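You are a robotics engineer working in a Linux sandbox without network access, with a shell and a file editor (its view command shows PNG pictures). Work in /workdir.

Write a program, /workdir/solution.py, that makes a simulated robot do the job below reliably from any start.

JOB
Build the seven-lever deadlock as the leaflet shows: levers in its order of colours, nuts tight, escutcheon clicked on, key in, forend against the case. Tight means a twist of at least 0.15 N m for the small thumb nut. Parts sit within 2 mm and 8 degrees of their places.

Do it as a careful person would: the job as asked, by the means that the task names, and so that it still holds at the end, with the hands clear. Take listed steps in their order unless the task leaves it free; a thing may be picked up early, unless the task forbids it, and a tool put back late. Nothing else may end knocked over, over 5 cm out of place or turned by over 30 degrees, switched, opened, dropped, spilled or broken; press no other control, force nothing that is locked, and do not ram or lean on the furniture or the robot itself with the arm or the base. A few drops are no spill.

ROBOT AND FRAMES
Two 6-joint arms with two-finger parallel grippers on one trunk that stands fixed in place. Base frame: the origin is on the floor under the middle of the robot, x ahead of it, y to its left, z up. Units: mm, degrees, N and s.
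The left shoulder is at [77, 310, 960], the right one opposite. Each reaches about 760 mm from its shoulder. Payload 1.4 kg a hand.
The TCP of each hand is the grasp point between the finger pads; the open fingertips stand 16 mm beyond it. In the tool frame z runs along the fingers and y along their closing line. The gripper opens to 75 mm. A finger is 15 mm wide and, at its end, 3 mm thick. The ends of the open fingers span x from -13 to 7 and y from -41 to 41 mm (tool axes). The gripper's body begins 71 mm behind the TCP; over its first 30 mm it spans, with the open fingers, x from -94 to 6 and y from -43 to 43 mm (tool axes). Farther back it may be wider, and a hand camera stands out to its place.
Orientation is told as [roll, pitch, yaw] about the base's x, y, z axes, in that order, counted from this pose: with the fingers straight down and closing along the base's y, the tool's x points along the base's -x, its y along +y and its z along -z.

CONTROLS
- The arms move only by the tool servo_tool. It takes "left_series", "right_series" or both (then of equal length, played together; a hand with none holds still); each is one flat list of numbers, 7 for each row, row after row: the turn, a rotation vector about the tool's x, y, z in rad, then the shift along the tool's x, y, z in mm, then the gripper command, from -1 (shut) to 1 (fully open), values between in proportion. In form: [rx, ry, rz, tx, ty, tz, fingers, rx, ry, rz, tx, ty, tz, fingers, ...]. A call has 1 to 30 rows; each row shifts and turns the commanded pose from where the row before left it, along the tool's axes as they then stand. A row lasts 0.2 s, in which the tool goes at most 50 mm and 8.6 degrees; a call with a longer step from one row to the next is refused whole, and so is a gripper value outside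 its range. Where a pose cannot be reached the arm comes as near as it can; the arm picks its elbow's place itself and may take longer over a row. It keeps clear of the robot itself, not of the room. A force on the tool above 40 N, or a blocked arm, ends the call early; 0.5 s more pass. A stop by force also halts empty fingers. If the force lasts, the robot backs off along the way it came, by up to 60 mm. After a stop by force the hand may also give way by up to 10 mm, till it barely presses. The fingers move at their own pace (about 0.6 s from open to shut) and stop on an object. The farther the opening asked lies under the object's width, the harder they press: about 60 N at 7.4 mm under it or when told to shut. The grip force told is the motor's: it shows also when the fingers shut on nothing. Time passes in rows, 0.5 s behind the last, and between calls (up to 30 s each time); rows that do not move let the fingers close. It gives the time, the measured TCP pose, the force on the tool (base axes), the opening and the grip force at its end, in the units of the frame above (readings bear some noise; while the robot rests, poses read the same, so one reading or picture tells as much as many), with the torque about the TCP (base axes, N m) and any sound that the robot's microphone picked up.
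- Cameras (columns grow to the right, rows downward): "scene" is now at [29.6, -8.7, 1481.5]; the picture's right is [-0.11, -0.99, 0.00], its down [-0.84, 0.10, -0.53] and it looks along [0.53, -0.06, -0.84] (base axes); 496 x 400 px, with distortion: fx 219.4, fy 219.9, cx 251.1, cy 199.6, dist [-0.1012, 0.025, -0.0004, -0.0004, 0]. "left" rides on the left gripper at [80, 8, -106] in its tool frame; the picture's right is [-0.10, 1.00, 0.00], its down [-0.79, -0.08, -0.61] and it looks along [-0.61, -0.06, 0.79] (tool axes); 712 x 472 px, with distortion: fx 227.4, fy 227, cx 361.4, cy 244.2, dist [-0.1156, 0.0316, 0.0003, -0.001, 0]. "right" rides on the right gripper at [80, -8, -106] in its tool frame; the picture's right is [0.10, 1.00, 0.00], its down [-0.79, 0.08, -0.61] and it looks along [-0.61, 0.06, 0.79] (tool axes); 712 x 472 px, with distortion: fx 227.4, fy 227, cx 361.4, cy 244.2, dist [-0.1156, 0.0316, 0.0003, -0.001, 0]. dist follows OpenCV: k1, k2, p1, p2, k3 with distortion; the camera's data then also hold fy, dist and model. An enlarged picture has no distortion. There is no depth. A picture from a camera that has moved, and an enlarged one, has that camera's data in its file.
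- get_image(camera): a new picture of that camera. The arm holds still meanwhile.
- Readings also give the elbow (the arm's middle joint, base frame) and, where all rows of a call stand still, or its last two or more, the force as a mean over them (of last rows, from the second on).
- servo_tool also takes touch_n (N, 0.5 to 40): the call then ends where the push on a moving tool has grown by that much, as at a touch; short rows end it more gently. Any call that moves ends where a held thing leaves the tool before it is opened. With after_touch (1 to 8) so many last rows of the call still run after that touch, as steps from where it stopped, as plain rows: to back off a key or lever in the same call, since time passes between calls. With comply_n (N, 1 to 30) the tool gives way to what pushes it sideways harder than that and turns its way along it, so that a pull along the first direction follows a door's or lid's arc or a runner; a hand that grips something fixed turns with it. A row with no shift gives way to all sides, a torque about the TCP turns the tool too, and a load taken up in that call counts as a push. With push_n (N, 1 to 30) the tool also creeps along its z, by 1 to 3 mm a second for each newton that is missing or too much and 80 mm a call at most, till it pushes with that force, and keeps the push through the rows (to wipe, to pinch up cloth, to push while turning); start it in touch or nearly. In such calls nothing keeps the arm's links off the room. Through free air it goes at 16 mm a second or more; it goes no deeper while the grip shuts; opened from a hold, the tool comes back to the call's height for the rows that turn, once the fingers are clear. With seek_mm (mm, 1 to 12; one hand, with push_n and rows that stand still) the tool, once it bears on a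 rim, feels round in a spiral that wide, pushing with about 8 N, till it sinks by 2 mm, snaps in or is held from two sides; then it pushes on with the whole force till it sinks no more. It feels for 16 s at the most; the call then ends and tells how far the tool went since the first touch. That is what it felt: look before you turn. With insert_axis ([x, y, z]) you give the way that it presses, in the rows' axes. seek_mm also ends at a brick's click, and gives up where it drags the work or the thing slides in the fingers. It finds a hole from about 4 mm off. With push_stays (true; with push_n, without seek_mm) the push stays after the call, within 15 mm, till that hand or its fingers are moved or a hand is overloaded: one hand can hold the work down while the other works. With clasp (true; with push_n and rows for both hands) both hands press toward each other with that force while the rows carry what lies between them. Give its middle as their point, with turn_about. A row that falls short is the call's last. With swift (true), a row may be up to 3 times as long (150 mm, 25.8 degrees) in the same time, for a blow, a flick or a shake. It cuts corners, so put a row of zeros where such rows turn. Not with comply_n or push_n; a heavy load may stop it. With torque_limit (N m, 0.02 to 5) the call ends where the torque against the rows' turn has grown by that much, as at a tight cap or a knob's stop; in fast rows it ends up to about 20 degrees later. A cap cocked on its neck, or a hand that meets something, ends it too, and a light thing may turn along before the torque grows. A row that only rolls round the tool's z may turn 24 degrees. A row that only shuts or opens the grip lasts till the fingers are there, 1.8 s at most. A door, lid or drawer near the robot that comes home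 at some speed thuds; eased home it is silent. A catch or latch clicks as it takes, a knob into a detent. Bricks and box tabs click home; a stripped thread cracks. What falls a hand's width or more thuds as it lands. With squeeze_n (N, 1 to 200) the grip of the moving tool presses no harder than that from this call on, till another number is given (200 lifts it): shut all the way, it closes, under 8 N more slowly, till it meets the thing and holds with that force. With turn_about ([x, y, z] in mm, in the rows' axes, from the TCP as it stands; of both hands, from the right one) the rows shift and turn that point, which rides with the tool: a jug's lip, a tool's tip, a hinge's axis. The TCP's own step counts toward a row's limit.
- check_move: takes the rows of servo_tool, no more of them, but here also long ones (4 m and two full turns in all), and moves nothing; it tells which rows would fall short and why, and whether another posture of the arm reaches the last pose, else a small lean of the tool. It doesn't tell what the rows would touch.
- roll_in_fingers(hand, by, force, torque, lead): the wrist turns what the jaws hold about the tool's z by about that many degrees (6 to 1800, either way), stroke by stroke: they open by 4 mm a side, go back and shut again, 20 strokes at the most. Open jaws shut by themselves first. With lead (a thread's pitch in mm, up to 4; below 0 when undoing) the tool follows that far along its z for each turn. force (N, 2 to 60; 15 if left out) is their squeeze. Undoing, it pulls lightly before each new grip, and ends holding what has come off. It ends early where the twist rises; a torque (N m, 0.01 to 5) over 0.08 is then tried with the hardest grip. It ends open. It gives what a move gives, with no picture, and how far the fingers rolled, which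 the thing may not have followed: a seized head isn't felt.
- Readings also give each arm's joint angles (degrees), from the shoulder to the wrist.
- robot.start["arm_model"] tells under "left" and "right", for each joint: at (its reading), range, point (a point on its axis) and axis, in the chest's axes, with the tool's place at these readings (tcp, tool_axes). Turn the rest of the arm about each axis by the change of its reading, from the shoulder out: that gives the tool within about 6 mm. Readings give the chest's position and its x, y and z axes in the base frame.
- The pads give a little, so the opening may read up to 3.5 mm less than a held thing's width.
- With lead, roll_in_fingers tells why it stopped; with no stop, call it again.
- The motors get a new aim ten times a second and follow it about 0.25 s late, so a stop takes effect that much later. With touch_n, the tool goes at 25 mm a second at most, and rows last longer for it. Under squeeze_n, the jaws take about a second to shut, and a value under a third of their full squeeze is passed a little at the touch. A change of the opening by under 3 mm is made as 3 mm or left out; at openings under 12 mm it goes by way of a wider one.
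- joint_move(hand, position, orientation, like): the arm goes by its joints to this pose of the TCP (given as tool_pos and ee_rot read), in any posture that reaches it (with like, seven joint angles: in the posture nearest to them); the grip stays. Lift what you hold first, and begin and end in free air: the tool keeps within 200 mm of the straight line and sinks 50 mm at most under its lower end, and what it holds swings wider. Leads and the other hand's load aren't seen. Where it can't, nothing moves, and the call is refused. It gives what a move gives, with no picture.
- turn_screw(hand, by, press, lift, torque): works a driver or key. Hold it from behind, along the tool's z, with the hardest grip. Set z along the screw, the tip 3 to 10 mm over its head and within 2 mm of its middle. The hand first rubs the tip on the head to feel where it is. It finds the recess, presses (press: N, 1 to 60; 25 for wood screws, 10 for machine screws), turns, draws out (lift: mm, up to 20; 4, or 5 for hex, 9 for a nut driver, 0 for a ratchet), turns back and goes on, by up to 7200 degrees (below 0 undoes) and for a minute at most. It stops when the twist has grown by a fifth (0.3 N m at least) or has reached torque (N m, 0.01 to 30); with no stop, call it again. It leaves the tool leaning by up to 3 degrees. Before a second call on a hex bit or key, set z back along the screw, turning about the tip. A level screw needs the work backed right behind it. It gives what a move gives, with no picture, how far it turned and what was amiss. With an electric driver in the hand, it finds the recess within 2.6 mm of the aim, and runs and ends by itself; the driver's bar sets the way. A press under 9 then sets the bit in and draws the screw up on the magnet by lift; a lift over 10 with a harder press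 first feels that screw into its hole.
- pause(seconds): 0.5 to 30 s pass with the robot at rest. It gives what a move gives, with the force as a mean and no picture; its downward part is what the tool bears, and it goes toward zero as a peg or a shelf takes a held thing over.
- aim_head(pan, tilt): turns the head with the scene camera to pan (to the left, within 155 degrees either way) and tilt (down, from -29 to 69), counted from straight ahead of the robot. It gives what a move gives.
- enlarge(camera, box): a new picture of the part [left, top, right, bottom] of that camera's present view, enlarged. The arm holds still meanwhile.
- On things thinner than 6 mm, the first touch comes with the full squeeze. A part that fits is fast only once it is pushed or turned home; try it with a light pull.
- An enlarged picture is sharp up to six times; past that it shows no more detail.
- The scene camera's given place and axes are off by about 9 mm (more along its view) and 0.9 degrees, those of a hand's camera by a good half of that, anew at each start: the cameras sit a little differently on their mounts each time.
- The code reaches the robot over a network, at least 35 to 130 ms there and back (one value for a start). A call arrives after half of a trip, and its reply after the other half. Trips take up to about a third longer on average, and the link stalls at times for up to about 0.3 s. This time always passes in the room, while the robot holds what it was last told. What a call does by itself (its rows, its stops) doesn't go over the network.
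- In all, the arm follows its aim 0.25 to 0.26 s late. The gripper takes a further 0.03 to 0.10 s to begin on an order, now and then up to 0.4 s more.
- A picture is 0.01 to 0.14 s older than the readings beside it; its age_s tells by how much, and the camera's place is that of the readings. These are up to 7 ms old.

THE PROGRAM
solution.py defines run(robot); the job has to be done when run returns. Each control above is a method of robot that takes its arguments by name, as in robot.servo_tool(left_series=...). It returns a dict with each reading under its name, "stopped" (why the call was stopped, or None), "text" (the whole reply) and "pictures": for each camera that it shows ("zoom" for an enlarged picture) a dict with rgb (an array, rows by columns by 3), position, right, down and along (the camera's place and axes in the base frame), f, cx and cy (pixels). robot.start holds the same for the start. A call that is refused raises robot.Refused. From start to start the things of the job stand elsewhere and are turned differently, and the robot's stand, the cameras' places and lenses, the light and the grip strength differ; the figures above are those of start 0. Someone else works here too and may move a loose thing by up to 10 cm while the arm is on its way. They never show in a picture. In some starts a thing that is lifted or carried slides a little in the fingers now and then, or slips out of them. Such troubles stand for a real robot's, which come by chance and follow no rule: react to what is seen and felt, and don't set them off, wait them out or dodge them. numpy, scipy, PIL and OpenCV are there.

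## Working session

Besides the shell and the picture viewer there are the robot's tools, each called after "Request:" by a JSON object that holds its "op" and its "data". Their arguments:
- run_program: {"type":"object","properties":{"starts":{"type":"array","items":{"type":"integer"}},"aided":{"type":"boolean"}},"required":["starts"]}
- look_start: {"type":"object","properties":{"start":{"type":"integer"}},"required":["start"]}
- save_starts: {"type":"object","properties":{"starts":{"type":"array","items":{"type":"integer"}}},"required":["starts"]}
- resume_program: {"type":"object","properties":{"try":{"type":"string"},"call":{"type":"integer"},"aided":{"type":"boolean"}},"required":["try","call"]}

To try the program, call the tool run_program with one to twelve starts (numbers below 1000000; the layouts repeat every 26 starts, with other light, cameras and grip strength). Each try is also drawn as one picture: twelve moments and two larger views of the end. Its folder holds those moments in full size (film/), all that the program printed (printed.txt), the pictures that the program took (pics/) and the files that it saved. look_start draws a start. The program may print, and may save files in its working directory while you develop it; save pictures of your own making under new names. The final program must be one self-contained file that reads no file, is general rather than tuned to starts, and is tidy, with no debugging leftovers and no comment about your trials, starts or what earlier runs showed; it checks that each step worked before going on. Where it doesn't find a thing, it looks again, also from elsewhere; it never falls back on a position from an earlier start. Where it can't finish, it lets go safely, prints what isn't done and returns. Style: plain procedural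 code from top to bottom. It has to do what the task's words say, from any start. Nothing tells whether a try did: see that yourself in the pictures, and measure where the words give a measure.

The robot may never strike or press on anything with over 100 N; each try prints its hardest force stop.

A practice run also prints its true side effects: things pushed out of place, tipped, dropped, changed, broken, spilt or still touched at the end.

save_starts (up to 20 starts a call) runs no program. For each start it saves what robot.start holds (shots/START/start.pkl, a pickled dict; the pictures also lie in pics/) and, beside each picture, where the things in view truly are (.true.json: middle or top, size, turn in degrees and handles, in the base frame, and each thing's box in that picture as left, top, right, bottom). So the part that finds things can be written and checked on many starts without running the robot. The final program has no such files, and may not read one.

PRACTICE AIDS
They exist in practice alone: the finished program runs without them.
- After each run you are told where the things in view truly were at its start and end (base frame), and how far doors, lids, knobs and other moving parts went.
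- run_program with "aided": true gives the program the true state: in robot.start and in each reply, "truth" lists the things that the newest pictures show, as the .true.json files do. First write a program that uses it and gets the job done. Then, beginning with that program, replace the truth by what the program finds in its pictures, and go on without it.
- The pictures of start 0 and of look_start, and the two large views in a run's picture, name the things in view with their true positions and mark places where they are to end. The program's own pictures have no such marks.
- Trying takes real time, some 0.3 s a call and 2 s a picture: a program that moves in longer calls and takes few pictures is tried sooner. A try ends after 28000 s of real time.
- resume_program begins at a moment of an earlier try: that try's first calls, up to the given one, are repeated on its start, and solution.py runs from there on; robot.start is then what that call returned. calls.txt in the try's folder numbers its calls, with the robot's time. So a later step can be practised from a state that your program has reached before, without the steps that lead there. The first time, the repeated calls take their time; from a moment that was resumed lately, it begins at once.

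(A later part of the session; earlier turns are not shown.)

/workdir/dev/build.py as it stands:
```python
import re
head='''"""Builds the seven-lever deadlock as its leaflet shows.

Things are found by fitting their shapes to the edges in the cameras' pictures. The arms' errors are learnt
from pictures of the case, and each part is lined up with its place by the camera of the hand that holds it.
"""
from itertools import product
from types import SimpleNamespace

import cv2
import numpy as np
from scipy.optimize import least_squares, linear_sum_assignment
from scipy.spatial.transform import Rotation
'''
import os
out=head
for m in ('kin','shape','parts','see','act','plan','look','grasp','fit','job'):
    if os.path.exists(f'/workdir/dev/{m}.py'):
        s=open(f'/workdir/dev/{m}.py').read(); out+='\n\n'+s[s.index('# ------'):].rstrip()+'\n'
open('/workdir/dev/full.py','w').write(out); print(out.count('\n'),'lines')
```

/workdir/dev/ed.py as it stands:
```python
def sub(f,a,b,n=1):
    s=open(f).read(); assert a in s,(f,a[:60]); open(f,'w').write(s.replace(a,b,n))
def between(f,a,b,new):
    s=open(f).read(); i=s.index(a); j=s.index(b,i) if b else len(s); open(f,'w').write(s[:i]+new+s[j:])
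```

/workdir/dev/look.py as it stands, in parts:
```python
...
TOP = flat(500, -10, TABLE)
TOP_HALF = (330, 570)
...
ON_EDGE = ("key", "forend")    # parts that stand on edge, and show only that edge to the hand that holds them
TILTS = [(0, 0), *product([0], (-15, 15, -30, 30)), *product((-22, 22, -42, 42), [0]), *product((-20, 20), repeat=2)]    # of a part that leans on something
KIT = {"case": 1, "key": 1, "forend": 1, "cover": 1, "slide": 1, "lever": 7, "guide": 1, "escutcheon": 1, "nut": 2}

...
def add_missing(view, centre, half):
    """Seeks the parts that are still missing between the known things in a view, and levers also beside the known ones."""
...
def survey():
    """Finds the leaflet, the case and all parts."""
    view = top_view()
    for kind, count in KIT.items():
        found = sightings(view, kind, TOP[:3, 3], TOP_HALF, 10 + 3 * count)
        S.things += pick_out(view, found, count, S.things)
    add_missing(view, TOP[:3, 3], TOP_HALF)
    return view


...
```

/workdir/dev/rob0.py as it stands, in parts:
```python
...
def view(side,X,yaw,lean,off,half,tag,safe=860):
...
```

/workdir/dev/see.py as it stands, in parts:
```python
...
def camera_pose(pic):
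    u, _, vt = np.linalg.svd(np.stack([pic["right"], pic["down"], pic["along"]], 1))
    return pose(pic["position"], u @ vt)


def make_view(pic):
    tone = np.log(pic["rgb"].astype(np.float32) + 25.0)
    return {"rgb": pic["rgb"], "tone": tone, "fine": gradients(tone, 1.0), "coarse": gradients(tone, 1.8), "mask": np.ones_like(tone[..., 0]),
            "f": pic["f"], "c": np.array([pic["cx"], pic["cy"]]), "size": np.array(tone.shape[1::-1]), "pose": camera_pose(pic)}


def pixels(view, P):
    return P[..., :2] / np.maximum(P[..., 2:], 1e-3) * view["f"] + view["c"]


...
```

Request:
{"op": "run_program", "data": {"starts": [20,21,22,23,24,25,104,105,106,107,108,109]}}

```text
start 20: the simulator could not run this start; take another

start 21: the simulator could not run this start; take another

start 22: the simulator could not run this start; take another

start 23: the program ran to its end; ended at 1655 s after 673 calls; force stops 0; side effects: none; picture: runs/063_start23/film.png
truly, at the start (base frame, mm): deadlock slide middle [403.0, -124.0, 751.0], turned -10.0 degrees; key guide middle [575.0, -306.0, 751.0], turned 136.0 degrees; deadlock lever middle [416.0, 118.0, 759.0], turned -178.0 degrees; deadlock lever middle [541.0, 208.0, 759.0], turned 159.0 degrees; deadlock lever middle [417.0, 234.0, 759.0], turned -179.0 degrees; deadlock lever middle [505.0, 98.0, 759.0], turned 164.0 degrees; deadlock lever middle [416.0, 60.0, 759.0], turned 177.0 degrees; deadlock lever middle [416.0, 176.0, 759.0], turned -179.0 degrees; deadlock lever middle [523.0, 153.0, 759.0], turned 164.0 degrees; deadlock cover middle [541.0, -216.0, 760.0], turned -106.0 degrees; deadlock key middle [634.0, -238.0, 781.0], turned -79.0 degrees; deadlock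 forend middle [651.0, -409.0, 763.0], turned -91.0 degrees; small thumb nut middle [348.0, -289.0, 745.0], turned 162.0 degrees; small thumb nut middle [376.0, -333.0, 745.0], turned -12.0 degrees; keyhole escutcheon middle [444.0, -233.0, 746.0], turned -6.0 degrees; long lever rest middle [416.0, 147.0, 749.0], turned -90.0 degrees
truly, at the end (base frame, mm): deadlock slide middle [495.0, -69.0, 776.0], turned -90.0 degrees; key guide middle [470.0, -51.0, 776.0], turned -90.0 degrees; deadlock lever middle [495.0, -46.0, 770.0], turned -91.0 degrees; deadlock lever middle [495.0, -46.0, 783.0], turned -90.0 degrees; deadlock lever middle [496.0, -46.0, 775.0], turned -88.0 degrees; deadlock lever middle [495.0, -46.0, 786.0], turned -90.0 degrees; deadlock lever middle [495.0, -46.0, 780.0], turned -90.0 degrees; deadlock lever middle [496.0, -46.0, 773.0], turned -88.0 degrees; deadlock lever middle [496.0, -46.0, 778.0], turned -88.0 degrees; deadlock cover middle [485.0, -55.0, 790.0], turned -91.0 degrees; deadlock key middle [473.0, -51.0, 800.0], turned -90.0 degrees; deadlock forend middle [485.0, -107.0, 774.0], turned -90.0 degrees; small thumb nut middle [469.0, -91.0, 798.0], turned 65.0 degrees; small thumb nut middle [468.0, -16.0, 798.0], turned 11.0 degrees; keyhole escutcheon middle [470.0, -50.0, 794.0], turned -90.0 degrees; latch plate middle [385.0, -711.0, 760.0], turned 3.0 degrees
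The deadlock is built.

start 24: the simulator could not run this start; take another

start 25: the simulator could not run this start; take another

start 104: the simulator could not run this start; take another

start 105: the simulator could not run this start; take another

start 106: the simulator could not run this start; take another

start 107: the simulator could not run this start; take another

start 108: the simulator could not run this start; take another

start 109: the simulator could not run this start; take another
```

```bash
df -h /workdir /tmp; free -m; du -sh /workdir/runs; ls -d /workdir/runs/063*; for d in /workdir/runs/063*; do echo $d $(ls $d | tr '\n' ' ') $(ls $d/pics 2>/dev/null | wc -l); done; ps aux --sort=-rss | head -6 | cut -c1-160; cmp /workdir/solution.py /workdir/dev/final_063.py && echo same
```

```text
Filesystem      Size  Used Avail Use% Mounted on
/dev/vda        252G   12G   70G  14% /
/dev/vda        252G   12G   70G  14% /
               total        used        free      shared  buff/cache   available
Mem:            3984         328        3695          13         170        3656
Swap:              0           0           0
9.8G	/workdir/runs
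/workdir/runs/063_start104
/workdir/runs/063_start105
/workdir/runs/063_start106
/workdir/runs/063_start107
/workdir/runs/063_start108
/workdir/runs/063_start109
/workdir/runs/063_start20
/workdir/runs/063_start21
/workdir/runs/063_start22
/workdir/runs/063_start23
/workdir/runs/063_start24
/workdir/runs/063_start25
/workdir/runs/063_start104 pics printed.txt solution.py 44
/workdir/runs/063_start105 pics printed.txt solution.py 48
/workdir/runs/063_start106 pics printed.txt solution.py 50
/workdir/runs/063_start107 pics printed.txt solution.py 48
/workdir/runs/063_start108 pics printed.txt solution.py 56
/workdir/runs/063_start109 pics printed.txt solution.py 56
/workdir/runs/063_start20 pics printed.txt solution.py 56
/workdir/runs/063_start21 pics printed.txt solution.py 56
/workdir/runs/063_start22 pics printed.txt solution.py 44
/workdir/runs/063_start23 calls.txt film film.png pics printed.txt solution.py 414
/workdir/runs/063_start24 pics printed.txt solution.py 46
/workdir/runs/063_start25 pics printed.txt solution.py 44
USER       PID %CPU %MEM    VSZ   RSS TTY      STAT START   TIME COMMAND
root         1  0.7  0.3  65784 13476 ?        S<Ll Jan03   3:23 /process_api --firecracker-init --addr 0.0.0.0:2024 --max-ws-buffer-size 32768 --block-local-co
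agent     8322  0.0  0.1   7112  4236 ?        R    04:55   0:00 ps aux --sort=-rss
agent     8324  0.0  0.0   7696  3328 ?        S    04:55   0:00 cut -c1-160
agent     8323  0.0  0.0   7696  3184 ?        S    04:55   0:00 head -6
same
```

```bash
cd /workdir/dev; sed -n 1,24p see.py; sed -n '50,$p' see.py; grep -nE '"(tone|fine|coarse|mask|rgb)"|top_view\(' look.py grasp.py fit.py plan.py job.py | cut -c1-170
```

```text
import cv2
import numpy as np
from kin import *
from shape import *

# ---------------------------------------------------------------- fitting shapes to pictures
# A view is an enlarged picture with its pinhole data, its edge gradients and the camera's pose as read.
REACHES = (6, 4, 2.5, 1.5, 1)    # pixels within which edges are sought, round by round


def gradients(tone, sigma):
    """The colour gradients' products xx, xy and yy, in units of the picture's noise."""
    g = cv2.GaussianBlur(tone, (0, 0), sigma)
    gx, gy = (cv2.Sobel(g, cv2.CV_32F, i, 1 - i, ksize=3, scale=sigma / 8) for i in (1, 0))
    tensor = np.stack([np.einsum("ijk,ijk->ij", a, b) for a, b in ((gx, gx), (gx, gy), (gy, gy))], 2)
    noise = np.sqrt(np.median(tensor[::3, ::3, 0] + tensor[::3, ::3, 2]))
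    return tensor / np.float32(0.008 + 2 * noise) ** 2


def camera_pose(pic):
    u, _, vt = np.linalg.svd(np.stack([pic["right"], pic["down"], pic["along"]], 1))
    return pose(pic["position"], u @ vt)




def outline(view, shape, T, screens=None, step=4.0, margin=3.0):
    """Points along the shape's edges that show in the view: edge numbers and fractions along them."""
    ends, sides = apply(T, shape["ends"]), shape["sides"] @ T[:3, :3].T
    ray = ends.mean(1)
    facing = -np.einsum("ijk,ik->ij", sides, ray / np.linalg.norm(ray, axis=1, keepdims=True))
    sharp = np.einsum("ij,ij->i", sides[:, 0], sides[:, 1]) < shape.get("crease", 0.8)
    shown = (facing.max(1) > 0) & (sharp | (facing.min(1) <= 0)) & (ends[..., 2].min(1) > 15)
    length = np.linalg.norm(np.diff(pixels(view, ends), axis=1)[:, 0], axis=1) * shown
    total = np.cumsum(length)
    at = np.arange(step / 2, total[-1], step)
    edge = np.searchsorted(total, at)
    part = 1 - (total[edge] - at) / length[edge]
    P = ends[edge, 0] + part[:, None] * (ends[edge, 1] - ends[edge, 0])
    uv = pixels(view, P)
    keep = ((uv > margin) & (uv < view["size"] - 1 - margin)).all(1)
    edge, part, P = edge[keep], part[keep], P[keep]
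    if len(P):
        quads = apply(T, shape["quads"])
        keep = ~hidden(P, quads if screens is None else np.concatenate([quads, screens]))
        edge, part = edge[keep], part[keep]
    return edge, part


def edge_points(shape, edge, part):
    a, b = shape["ends"][edge, 0], shape["ends"][edge, 1]
    return a + part[:, None] * (b - a), (b - a) / np.linalg.norm(b - a, axis=1, keepdims=True)


def project_edges(view, T, X, along):
    """Camera points, pixels and picture normals of edge points."""
    P = apply(T, X)
    uv = pixels(view, P)
    t = pixels(view, P + 0.05 * along @ T[:3, :3].T) - uv
    t /= np.maximum(np.linalg.norm(t, axis=1, keepdims=True), 1e-9)
    return P, uv, np.stack([-t[:, 1], t[:, 0]], 1)


def across(tensor, nx, ny):
    """Strength of the picture's edges that run square to the normal."""
    return np.sqrt(np.maximum((tensor[..., 0] - tensor[..., 2]) * (nx * nx - ny * ny) + 4 * tensor[..., 1] * nx * ny, 0))


def nearest_edges(view, uv, n, reach):
    """For each point, the offset along its normal to the likeliest edge, and that edge's weight."""
    s = np.arange(-np.ceil(2.5 * reach) - 1, np.ceil(2.5 * reach) + 1.5)
    at = (uv[:, None] + s[None, :, None] * n[:, None]).astype(np.float32)
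    e = across(cv2.remap(view["coarse" if reach > 3 else "fine"], at[..., 0], at[..., 1], cv2.INTER_LINEAR), n[:, :1], n[:, 1:])
    left, mid, right = e[:, :-2], e[:, 1:-1], e[:, 2:]
    off = s[1:-1] + np.clip(0.5 * (left - right) / np.minimum(left - 2 * mid + right, -1e-6), -0.5, 0.5)
    weight = mid ** 2 / (mid ** 2 + 2.0) * ((mid > left) & (mid >= right) & (mid > 0.5)) * np.exp(-0.5 * (off / reach) ** 2)
    best = weight.argmax(1)[:, None]
    return np.take_along_axis(off, best, 1)[:, 0], np.take_along_axis(weight, best, 1)[:, 0]


def edge_rows(view, T, X, along, centre, reach):
    """For each edge point: how its offset changes with a turn (degrees, about centre) and a shift of the shape, the offset and its weight."""
    P, uv, n = project_edges(view, T, X, along)
    g = np.c_[n, -np.einsum("ij,ij->i", n, P[:, :2] / P[:, 2:])] * view["f"] / P[:, 2:] @ T[:3, :3]
    return np.c_[np.radians(np.cross(X - centre, g)), g], *nearest_edges(view, uv, n, reach)


def refine_in(sights, shape, T, prior, spread, reaches=REACHES):
    """Moves the shape's pose T onto the edges in some sights, each a view, the way from T's frame to the view's, and its screens.

    spread: how far it may be from prior, as turns about and shifts along the shape's axes.
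    Gives the pose and the share of its outline that was found.
    """
    centre = (shape["ends"].min((0, 1)) + shape["ends"].max((0, 1))) / 2
    stiff = 1 / np.asarray(spread, float) ** 2
    score = 0.0
    for k, reach in enumerate(reaches):
        if k % 2 == 0:
            edges = [(view, C, *edge_points(shape, *outline(view, shape, C @ T, screens))) for view, C, screens in sights]
        if sum(len(X) for _, _, X, _ in edges) < 20:
            return T, 0.0
        for _ in range(3):
            rows = [edge_rows(view, C @ T, X, along, centre, reach) for view, C, X, along in edges if len(X)]
            J, off, w = (np.concatenate(part) for part in zip(*rows))
            score = w.mean()
            w = w / (12 * reach ** 2)
            D = inv(T) @ prior
            pull = np.r_[rotvec(D[:3, :3]), apply(D, centre) - centre]
            d = np.linalg.solve(J.T @ (J * w[:, None]) + np.diag(stiff), J.T @ (w * off) + stiff * pull)
            R = rot(d[:3])
            T = T @ pose(centre - R @ centre + d[3:], R)
    return T, score


def refine(view, shape, T, prior, spread, screens=None, reaches=REACHES):
    """The same for one view, with T in its frame."""
    return refine_in([(view, np.eye(4), screens)], shape, T, prior, spread, reaches)


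def weakest_share(view, shape, T, screens):
    """The share of a shape's outline that is found among its edges of the direction where that is least."""
    _, uv, n = project_edges(view, T, *edge_points(shape, *outline(view, shape, T, screens)))
    facing = (n @ [np.cos(np.arange(8) * np.pi / 8), np.sin(np.arange(8) * np.pi / 8)]) ** 4
    return (nearest_edges(view, uv, n, 1)[1] @ facing / facing.sum(0)).min()


def evenness(view, shape, T, screens):
    """How far the faces of a shape that face the same way show one colour in the view, from 0 to 1."""
    a, b, c, d = apply(T, shape["quads"]).transpose(1, 0, 2)
    u, v = np.mgrid[0.2:0.9:0.3, 0.2:0.9:0.3].reshape(2, -1, 1, 1)
    P, n = ((a + u * (b - a)) * (1 - v) + (d + u * (c - d)) * v).reshape(-1, 3), np.tile(np.cross(c - a, d - b), (9, 1))
    area = -np.einsum("ij,ij->i", n, P) * ~hidden(P, np.concatenate([apply(T, shape["quads"]), screens]))
    P, n, area = P[area > 0], n[area > 0], area[area > 0]
    uv = np.clip(np.round(pixels(view, P)).astype(int), 0, view["size"] - 1)
    tone, n = view["tone"][uv[:, 1], uv[:, 0]], n / np.linalg.norm(n, axis=1, keepdims=True)
    pairs = (n @ n.T > 0.97) * np.outer(area, area)
    return (pairs * (np.abs(tone[:, None] - tone).max(2) < 0.25)).sum() / (pairs.sum() + 1e-9)


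def blanked(view, quads):
    """The view with what the faces (camera frame) cover left out of scans."""
    mask = view["mask"].copy()
    for quad in pixels(view, quads[quads[..., 2].min(1) > 15]):
        cv2.fillConvexPoly(mask, np.int32(quad), 0)
    return {**view, "mask": cv2.erode(mask, np.ones((9, 9), np.uint8))}


def plane_edges(view, F, half, cell):
    """For 12 directions, how well an edge shows at each cell of the picture laid onto the xy plane of F."""
    K = np.array([[view["f"], 0, view["c"][0]], [0, view["f"], view["c"][1]], [0, 0, 1]])
    H = K @ F[:3, [0, 1, 3]] @ np.array([[cell / 2, 0, -half[0] * cell], [0, cell / 2, -half[1] * cell], [0, 0, 1]])
    size, flags = (4 * int(half[0]) + 2, 4 * int(half[1]) + 2), cv2.WARP_INVERSE_MAP | cv2.INTER_LINEAR
    tensor = gradients(cv2.warpPerspective(view["tone"], H, size, flags=flags, borderMode=cv2.BORDER_REFLECT), 1.0)
    tensor *= cv2.warpPerspective(view["mask"], H, size, flags=flags)[..., None]
    maps = []
    for a in np.arange(12) * np.pi / 12:
        e = across(tensor, np.float32(np.cos(a)), np.float32(np.sin(a))) ** 2
        e = cv2.dilate(e / (e + 3), np.ones((3, 3), np.uint8))[::2, ::2]
        maps.append(e - 0.6 * cv2.blur(e, (9, 9)))
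    return maps


def scan(view, shape, guess, radius, turn, screens=None, count=3):
    """The likeliest poses of a shape that is slid in its xy plane by up to radius and turned in it by up to turn."""
    X, _ = edge_points(shape, *outline(view, shape, guess, screens, margin=-1e4))
    if len(X) < 12:
        return []
    F = guess @ flat(z=np.median(X[:, 2]))
    eye = inv(F)[:3, 3]
    cell = 2.8 * F[2, 3] / view["f"]
    step = np.degrees(2.5 * cell / np.linalg.norm(X[:, :2], axis=1).max())
    n = int(np.ceil(turn / step - 0.5))
    yaws = np.arange(-n, n + 1) * turn / (n + 0.5)
    patterns = []
    for yaw in yaws:
        T = guess @ flat(yaw=yaw)
        X, along = edge_points(shape, *outline(view, shape, T, screens, step=6.0, margin=-1e4))
        a, b = (apply(inv(F) @ T, p) - eye for p in (X, X + 0.05 * along))
        a, b = (eye[:2] - p[:, :2] * eye[2] / p[:, 2:] for p in (a, b))
        way = np.round(np.arctan2(b[:, 0] - a[:, 0], a[:, 1] - b[:, 1]) / np.pi * 12).astype(int) % 12
        patterns.append(np.c_[way, np.clip(np.round(a / cell), -400, 400).astype(int)])
    r = np.ceil(np.ones(2) * radius / cell).astype(int)
    pad = np.abs(np.concatenate(patterns)[:, 1:]).max(0)
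    maps = plane_edges(view, F, r + pad, cell)
    found = []
    for yaw, pattern in zip(yaws, patterns):
        total = np.zeros(2 * r[::-1] + 1, np.float32)
        for k, u, v in pattern + (0, *pad):
            total += maps[k][v:v + 2 * r[1] + 1, u:u + 2 * r[0] + 1]
        for _ in range(count):
            _, top, _, (u, v) = cv2.minMaxLoc(total)
            found.append((top / max(len(pattern), 1), u, v, yaw))
            total[max(v - 3, 0):v + 4, max(u - 3, 0):u + 4] = -1e9
    best = []
    for _, u, v, yaw in sorted(found, reverse=True):
        if len(best) < count and all(max(abs(u - a), abs(v - b)) > 3 or abs(wrap(yaw - c)) > 2.5 * step for a, b, c in best):
            best.append((u, v, yaw))
    return [guess @ flat((u - r[0]) * cell, (v - r[1]) * cell, 0, yaw) for u, v, yaw in best]


def search(view, shape, guess, radius, turn, spread, screens=None, count=3):
    """The best fit of the shape near the guess, and its score."""
    fits = [refine(view, shape, T, T, spread, screens) for T in scan(view, shape, guess, radius, turn, screens, count)]
    return max(fits, key=lambda fit: fit[1], default=(guess, 0.0))
look.py:17:    high = np.max([(np.array(p["rgb"].shape[1::-1]) - (p["cx"], p["cy"])) / p["f"] for p in pics], 0) * f
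look.py:23:        fade = np.outer(*[np.minimum(np.arange(n), np.arange(n)[::-1]).clip(0, 20) for n in p["rgb"].shape[:2]])
look.py:25:        total += fade[..., None] * cv2.warpAffine(p["rgb"], M, size, flags=cv2.INTER_CUBIC, borderMode=cv2.BORDER_REPLICATE)
look.py:27:    return {**pics[0], "rgb": (total / weight[..., None]).round().astype(np.uint8), "f": f, "cx": -low[0], "cy": -low[1]}
look.py:30:def top_view():
look.py:54:    return np.log(np.median(view["rgb"][uv[:, 1], uv[:, 0]], 0) + 8.0)
look.py:136:    view = top_view()
look.py:146:    grey = cv2.GaussianBlur(view["rgb"].min(2), (0, 0), 0.7)
look.py:384:        yield top_view(), TOP[:3, 3], TOP_HALF
job.py:11:    S.lenses = {name: {"f": p["f"], "cx": p["cx"], "cy": p["cy"], "dist": p["dist"], "size": np.array(p["rgb"].shape[1::-1], float)}
```

```bash
cd /workdir/dev; cat > e.py <<'EOF'
from ed import *
between('see.py','def gradients(tone, sigma):','def camera_pose(pic):','''def tones(rgb):
    """A picture's three channels, one by one, on a log scale."""
    return (cv2.LUT(channel, TONES) for channel in cv2.split(rgb))


def gradients(channels, size, sigma):
    """The colour gradients' products xx, xy and yy, in units of the picture's noise."""
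    tensor = np.zeros((*size[::-1], 3), np.float32)
    for tone in channels:
        tone = cv2.GaussianBlur(tone, (0, 0), sigma)
        slopes = [cv2.Sobel(tone, cv2.CV_32F, i, 1 - i, ksize=3, scale=sigma / 8) for i in (1, 0)]
        for k, (i, j) in enumerate(((0, 0), (0, 1), (1, 1))):
            tensor[..., k] += np.multiply(slopes[i], slopes[j], out=tone)
        del tone, slopes
    noise = np.sqrt(np.median(tensor[::3, ::3, 0] + tensor[::3, ::3, 2]))
    tensor /= np.float32(0.008 + 2 * noise) ** 2
    return tensor


''')
sub('see.py','''edges are sought, round by round
''','''edges are sought, round by round
TONES = np.log(np.arange(256, dtype=np.float32) + 25)
''')
between('see.py','def make_view(pic):','def pixels(view, P):','''def make_view(pic):
    rgb = np.ascontiguousarray(pic["rgb"], np.uint8)
    size = np.array(rgb.shape[1::-1])
    return {"rgb": rgb, "size": size, "f": pic["f"], "c": np.array([pic["cx"], pic["cy"]]), "pose": camera_pose(pic),
            "fine": gradients(tones(rgb), size, 1.0), "coarse": gradients(tones(rgb), size, 1.8), "mask": np.ones(size[::-1], np.uint8)}


''')
sub('see.py','''view["tone"][uv[:, 1], uv[:, 0]], n''','''TONES[view["rgb"][uv[:, 1], uv[:, 0]]], n''')
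sub('see.py','''    tensor = gradients(cv2.warpPerspective(view["tone"], H, size, flags=flags, borderMode=cv2.BORDER_REFLECT), 1.0)
''','''    tensor = gradients((cv2.warpPerspective(tone, H, size, flags=flags, borderMode=cv2.BORDER_REFLECT) for tone in tones(view["rgb"])), size, 1.0)
''')
sub('look.py','''    """Finds the leaflet, the case and all parts."""''','''    """Finds the case and all parts; gives the picture that shows them."""''')
sub('look.py','''    add_missing(view, TOP[:3, 3], TOP_HALF)
    return view
''','''    add_missing(view, TOP[:3, 3], TOP_HALF)
    return {key: view[key] for key in ("rgb", "size", "f", "c")}
''')
sub('look.py','''TILTS = [(0, 0), *product([0], (-15, 15, -30, 30)), *product((-22, 22, -42, 42), [0]), *product((-20, 20), repeat=2)]    # of a part that leans on something
''','''# How a part may be tilted that leans on something.
TILTS = [(0, 0), *product([0], (-15, 15, -30, 30)), *product((-22, 22, -42, 42), [0]), *product((-20, 20), repeat=2)]
''')
EOF
cat ed.py; python3 e.py; python3 build.py; grep -n "def camera_pose\|def pixels" see.py; cd /tmp/w; python3 mem.py; cd /workdir/dev; grep -n "def calibrate" -A62 look.py; sed -n 372,392p look.py
```

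```text
def sub(f,a,b,n=1):
    s=open(f).read(); assert a in s,(f,a[:60]); open(f,'w').write(s.replace(a,b,n))
def between(f,a,b,new):
    s=open(f).read(); i=s.index(a); j=s.index(b,i) if b else len(s); open(f,'w').write(s[:i]+new+s[j:])
2444 lines
31:def camera_pose(pic):
43:def pixels(view, P):
import         anon,hwm (44, 93) traced now 0 peak 0 cpu 0.6
top_view       anon,hwm (148, 207) traced now 58 peak 100 cpu 2.2
survey         anon,hwm (156, 212) traced now 58 peak 103 cpu 14.0
[('cas', 489.2, 49.7, 0.74), ('key', 571.0, -154.8, 0.748), ('for', 691.0, -161.9, 0.83), ('cov', 485.2, -125.0, 0.85), ('sli', 340.4, 15.3, 0.839), ('lev', 340.5, 292.9, 0.708), ('lev', 323.0, 236.4, 0.682), ('lev', 466.4, 338.8, 0.671), ('lev', 477.7, 280.8, 0.664), ('lev', 488.8, 222.9, 0.658), ('lev', 358.1, 349.4, 0.658), ('lev', 375.5, 405.5, 0.651), ('gui', 412.2, -113.5, 0.792), ('esc', 587.1, -244.5, 0.813), ('nut', 533.7, -233.0, 0.851), ('nut', 358.4, -212.9, 0.728)]
maps           anon,hwm (156, 212) traced now 93 peak 94 cpu 14.1
viewpoints     anon,hwm (156, 213) traced now 93 peak 93 cpu 14.1
freed          anon,hwm (59, 212) traced now 0 peak 93 cpu 14.1
hand view      anon,hwm (62, 212) traced now 9 peak 13 cpu 14.2
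276:def calibrate():
277-    """Looks at the case and some parts with each hand, to learn where the hands and the scene camera truly are."""
278-    case = of_kind("case")[0]
279-    mounts, head = {side: arm.mount for side, arm in S.arms.items()}, S.head
280-    sights, unmatched = [("scene", None, case, case.seen)], []
281-
282-    def add_sight(shot):
283-        seen = match(shot)
284-        note("sight", shot.side, shot.thing, seen is not None)
285-        if seen is not None:
286-            sights.extend([("scene", None, shot.thing, shot.thing.seen)] * (shot.thing is not case) + [(shot.side, shot.q, shot.thing, seen)])
287-            adjust(sights, mounts, head)
288-            for thing in S.things:
289-                if not any(thing is sight[2] for sight in sights):
290-                    thing.pose = lay_flat(S.head, thing, thing.seen, thing.pose[2, 3])
291-        return seen is not None
292-
293-    for side in S.arms:
294-        for thing, q in calibration_tour(side):
295-            travel(side, forward(side, q), 35)
296-            view = look(side, corners(looks(thing), thing.pose, (45, 45, 0)))
297-            shot = SimpleNamespace(side=side, q=read_joints(side), thing=thing, view=view, hide=screens(view, []))
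298-            if not add_sight(shot):
299-                unmatched.append(shot)
300-    for shot in unmatched:
301-        add_sight(shot)
302-    for side in S.arms:
303-        if sum(name == side for name, *_ in sights) < 2:
304-            raise Stuck(f"the {side} hand's camera does not find the case")
305-
306-
307-def near(point, without=None):
308-    return [t for t in S.things if t is not without and t is not S.held and np.linalg.norm(t.pose[:2, 3] - point[:2]) < 170]
309-
310-
311-def place_hand(side, T):
312-    """Takes it that the hand truly is at T."""
313-    S.arms[side].offset = inverse(side, T) - read_joints(side)
314-
315-
316-def least_score(thing):
317-    """The share of a thing's outline that has to be found: less for the clear cover."""
318-    return 0.38 if thing.kind == "cover" else 0.45
319-
320-
321-def shown_share(view, shape, T, hide):
322-    """How much of a shape's outline lies in the view and is not hidden."""
323-    return len(outline(view, shape, T, hide)[0]) / (len(outline(view, shape, T, margin=-1e4)[0]) + 1)
324-
325-
326-def take_bearings(view, thing, point):
327-    """Corrects where a hand's view of a thing was taken from, by the lock, a stand or a part on one near the point; False where none shows."""
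328-    shapes = [placed(lock_shape(), of_kind("case")[0].pose), *[shape for shape in S.stands if len(shape["ends"])]]
329-    shapes += [placed(looks(t), t.pose) for t in S.things if t.stand is not None and t is not thing]
330-    marks = [(shape, pose(corners(shape, np.eye(4)).mean(0))) for shape in shapes]
331-    hide = screens(view, [])
332-    for shape, F in sorted(marks, key=lambda mark: np.linalg.norm(mark[1][:2, 3] - point[:2]))[:3]:
333-        shape, guess = placed(shape, inv(F)), inv(view["pose"]) @ F
334-        if shown_share(view, shape, guess, hide) > 0.6:
335-            fits = [search(view, shape, guess @ flat(z=z), 14, 0, (1, 1, 2, 6, 6, 6), hide, 2) for z in (-7, 0, 7)]
336-            T, score = max(fits, key=lambda fit: fit[1])
337-            note("bearings", score, inv(guess) @ T)
338-            if score > 0.5:
        error = float_of(thing, W @ rest, play)
    else:
        W, error = flat(*W[:3, 3], yaw_of(W)), W[2, 3] - L[2, 3]
    place_hand(side, shifted(hand(side), (0, 0, -error)))
    thing.pose, thing.sure = shifted(W, (0, 0, -error)) @ rest, True
    return True


def search_views(last):
    """Views in which to look for a lost thing, each with the middle and half size of what it shows."""
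    if last is not None:
        yield look_round(last, 90), last, 80
        park()
        yield top_view(), TOP[:3, 3], TOP_HALF
    spots = [np.array([x, y, TABLE]) for x in (230, 400, 570, 720) for y in range(-425, 426, 170)]
    for spot in spots if last is None else sorted(spots, key=lambda spot: np.linalg.norm(spot - last)):
        yield look_round(spot, 110), spot, 100


def find_missing():
    """Looks with the hands for the parts that the scene camera does not show."""
```

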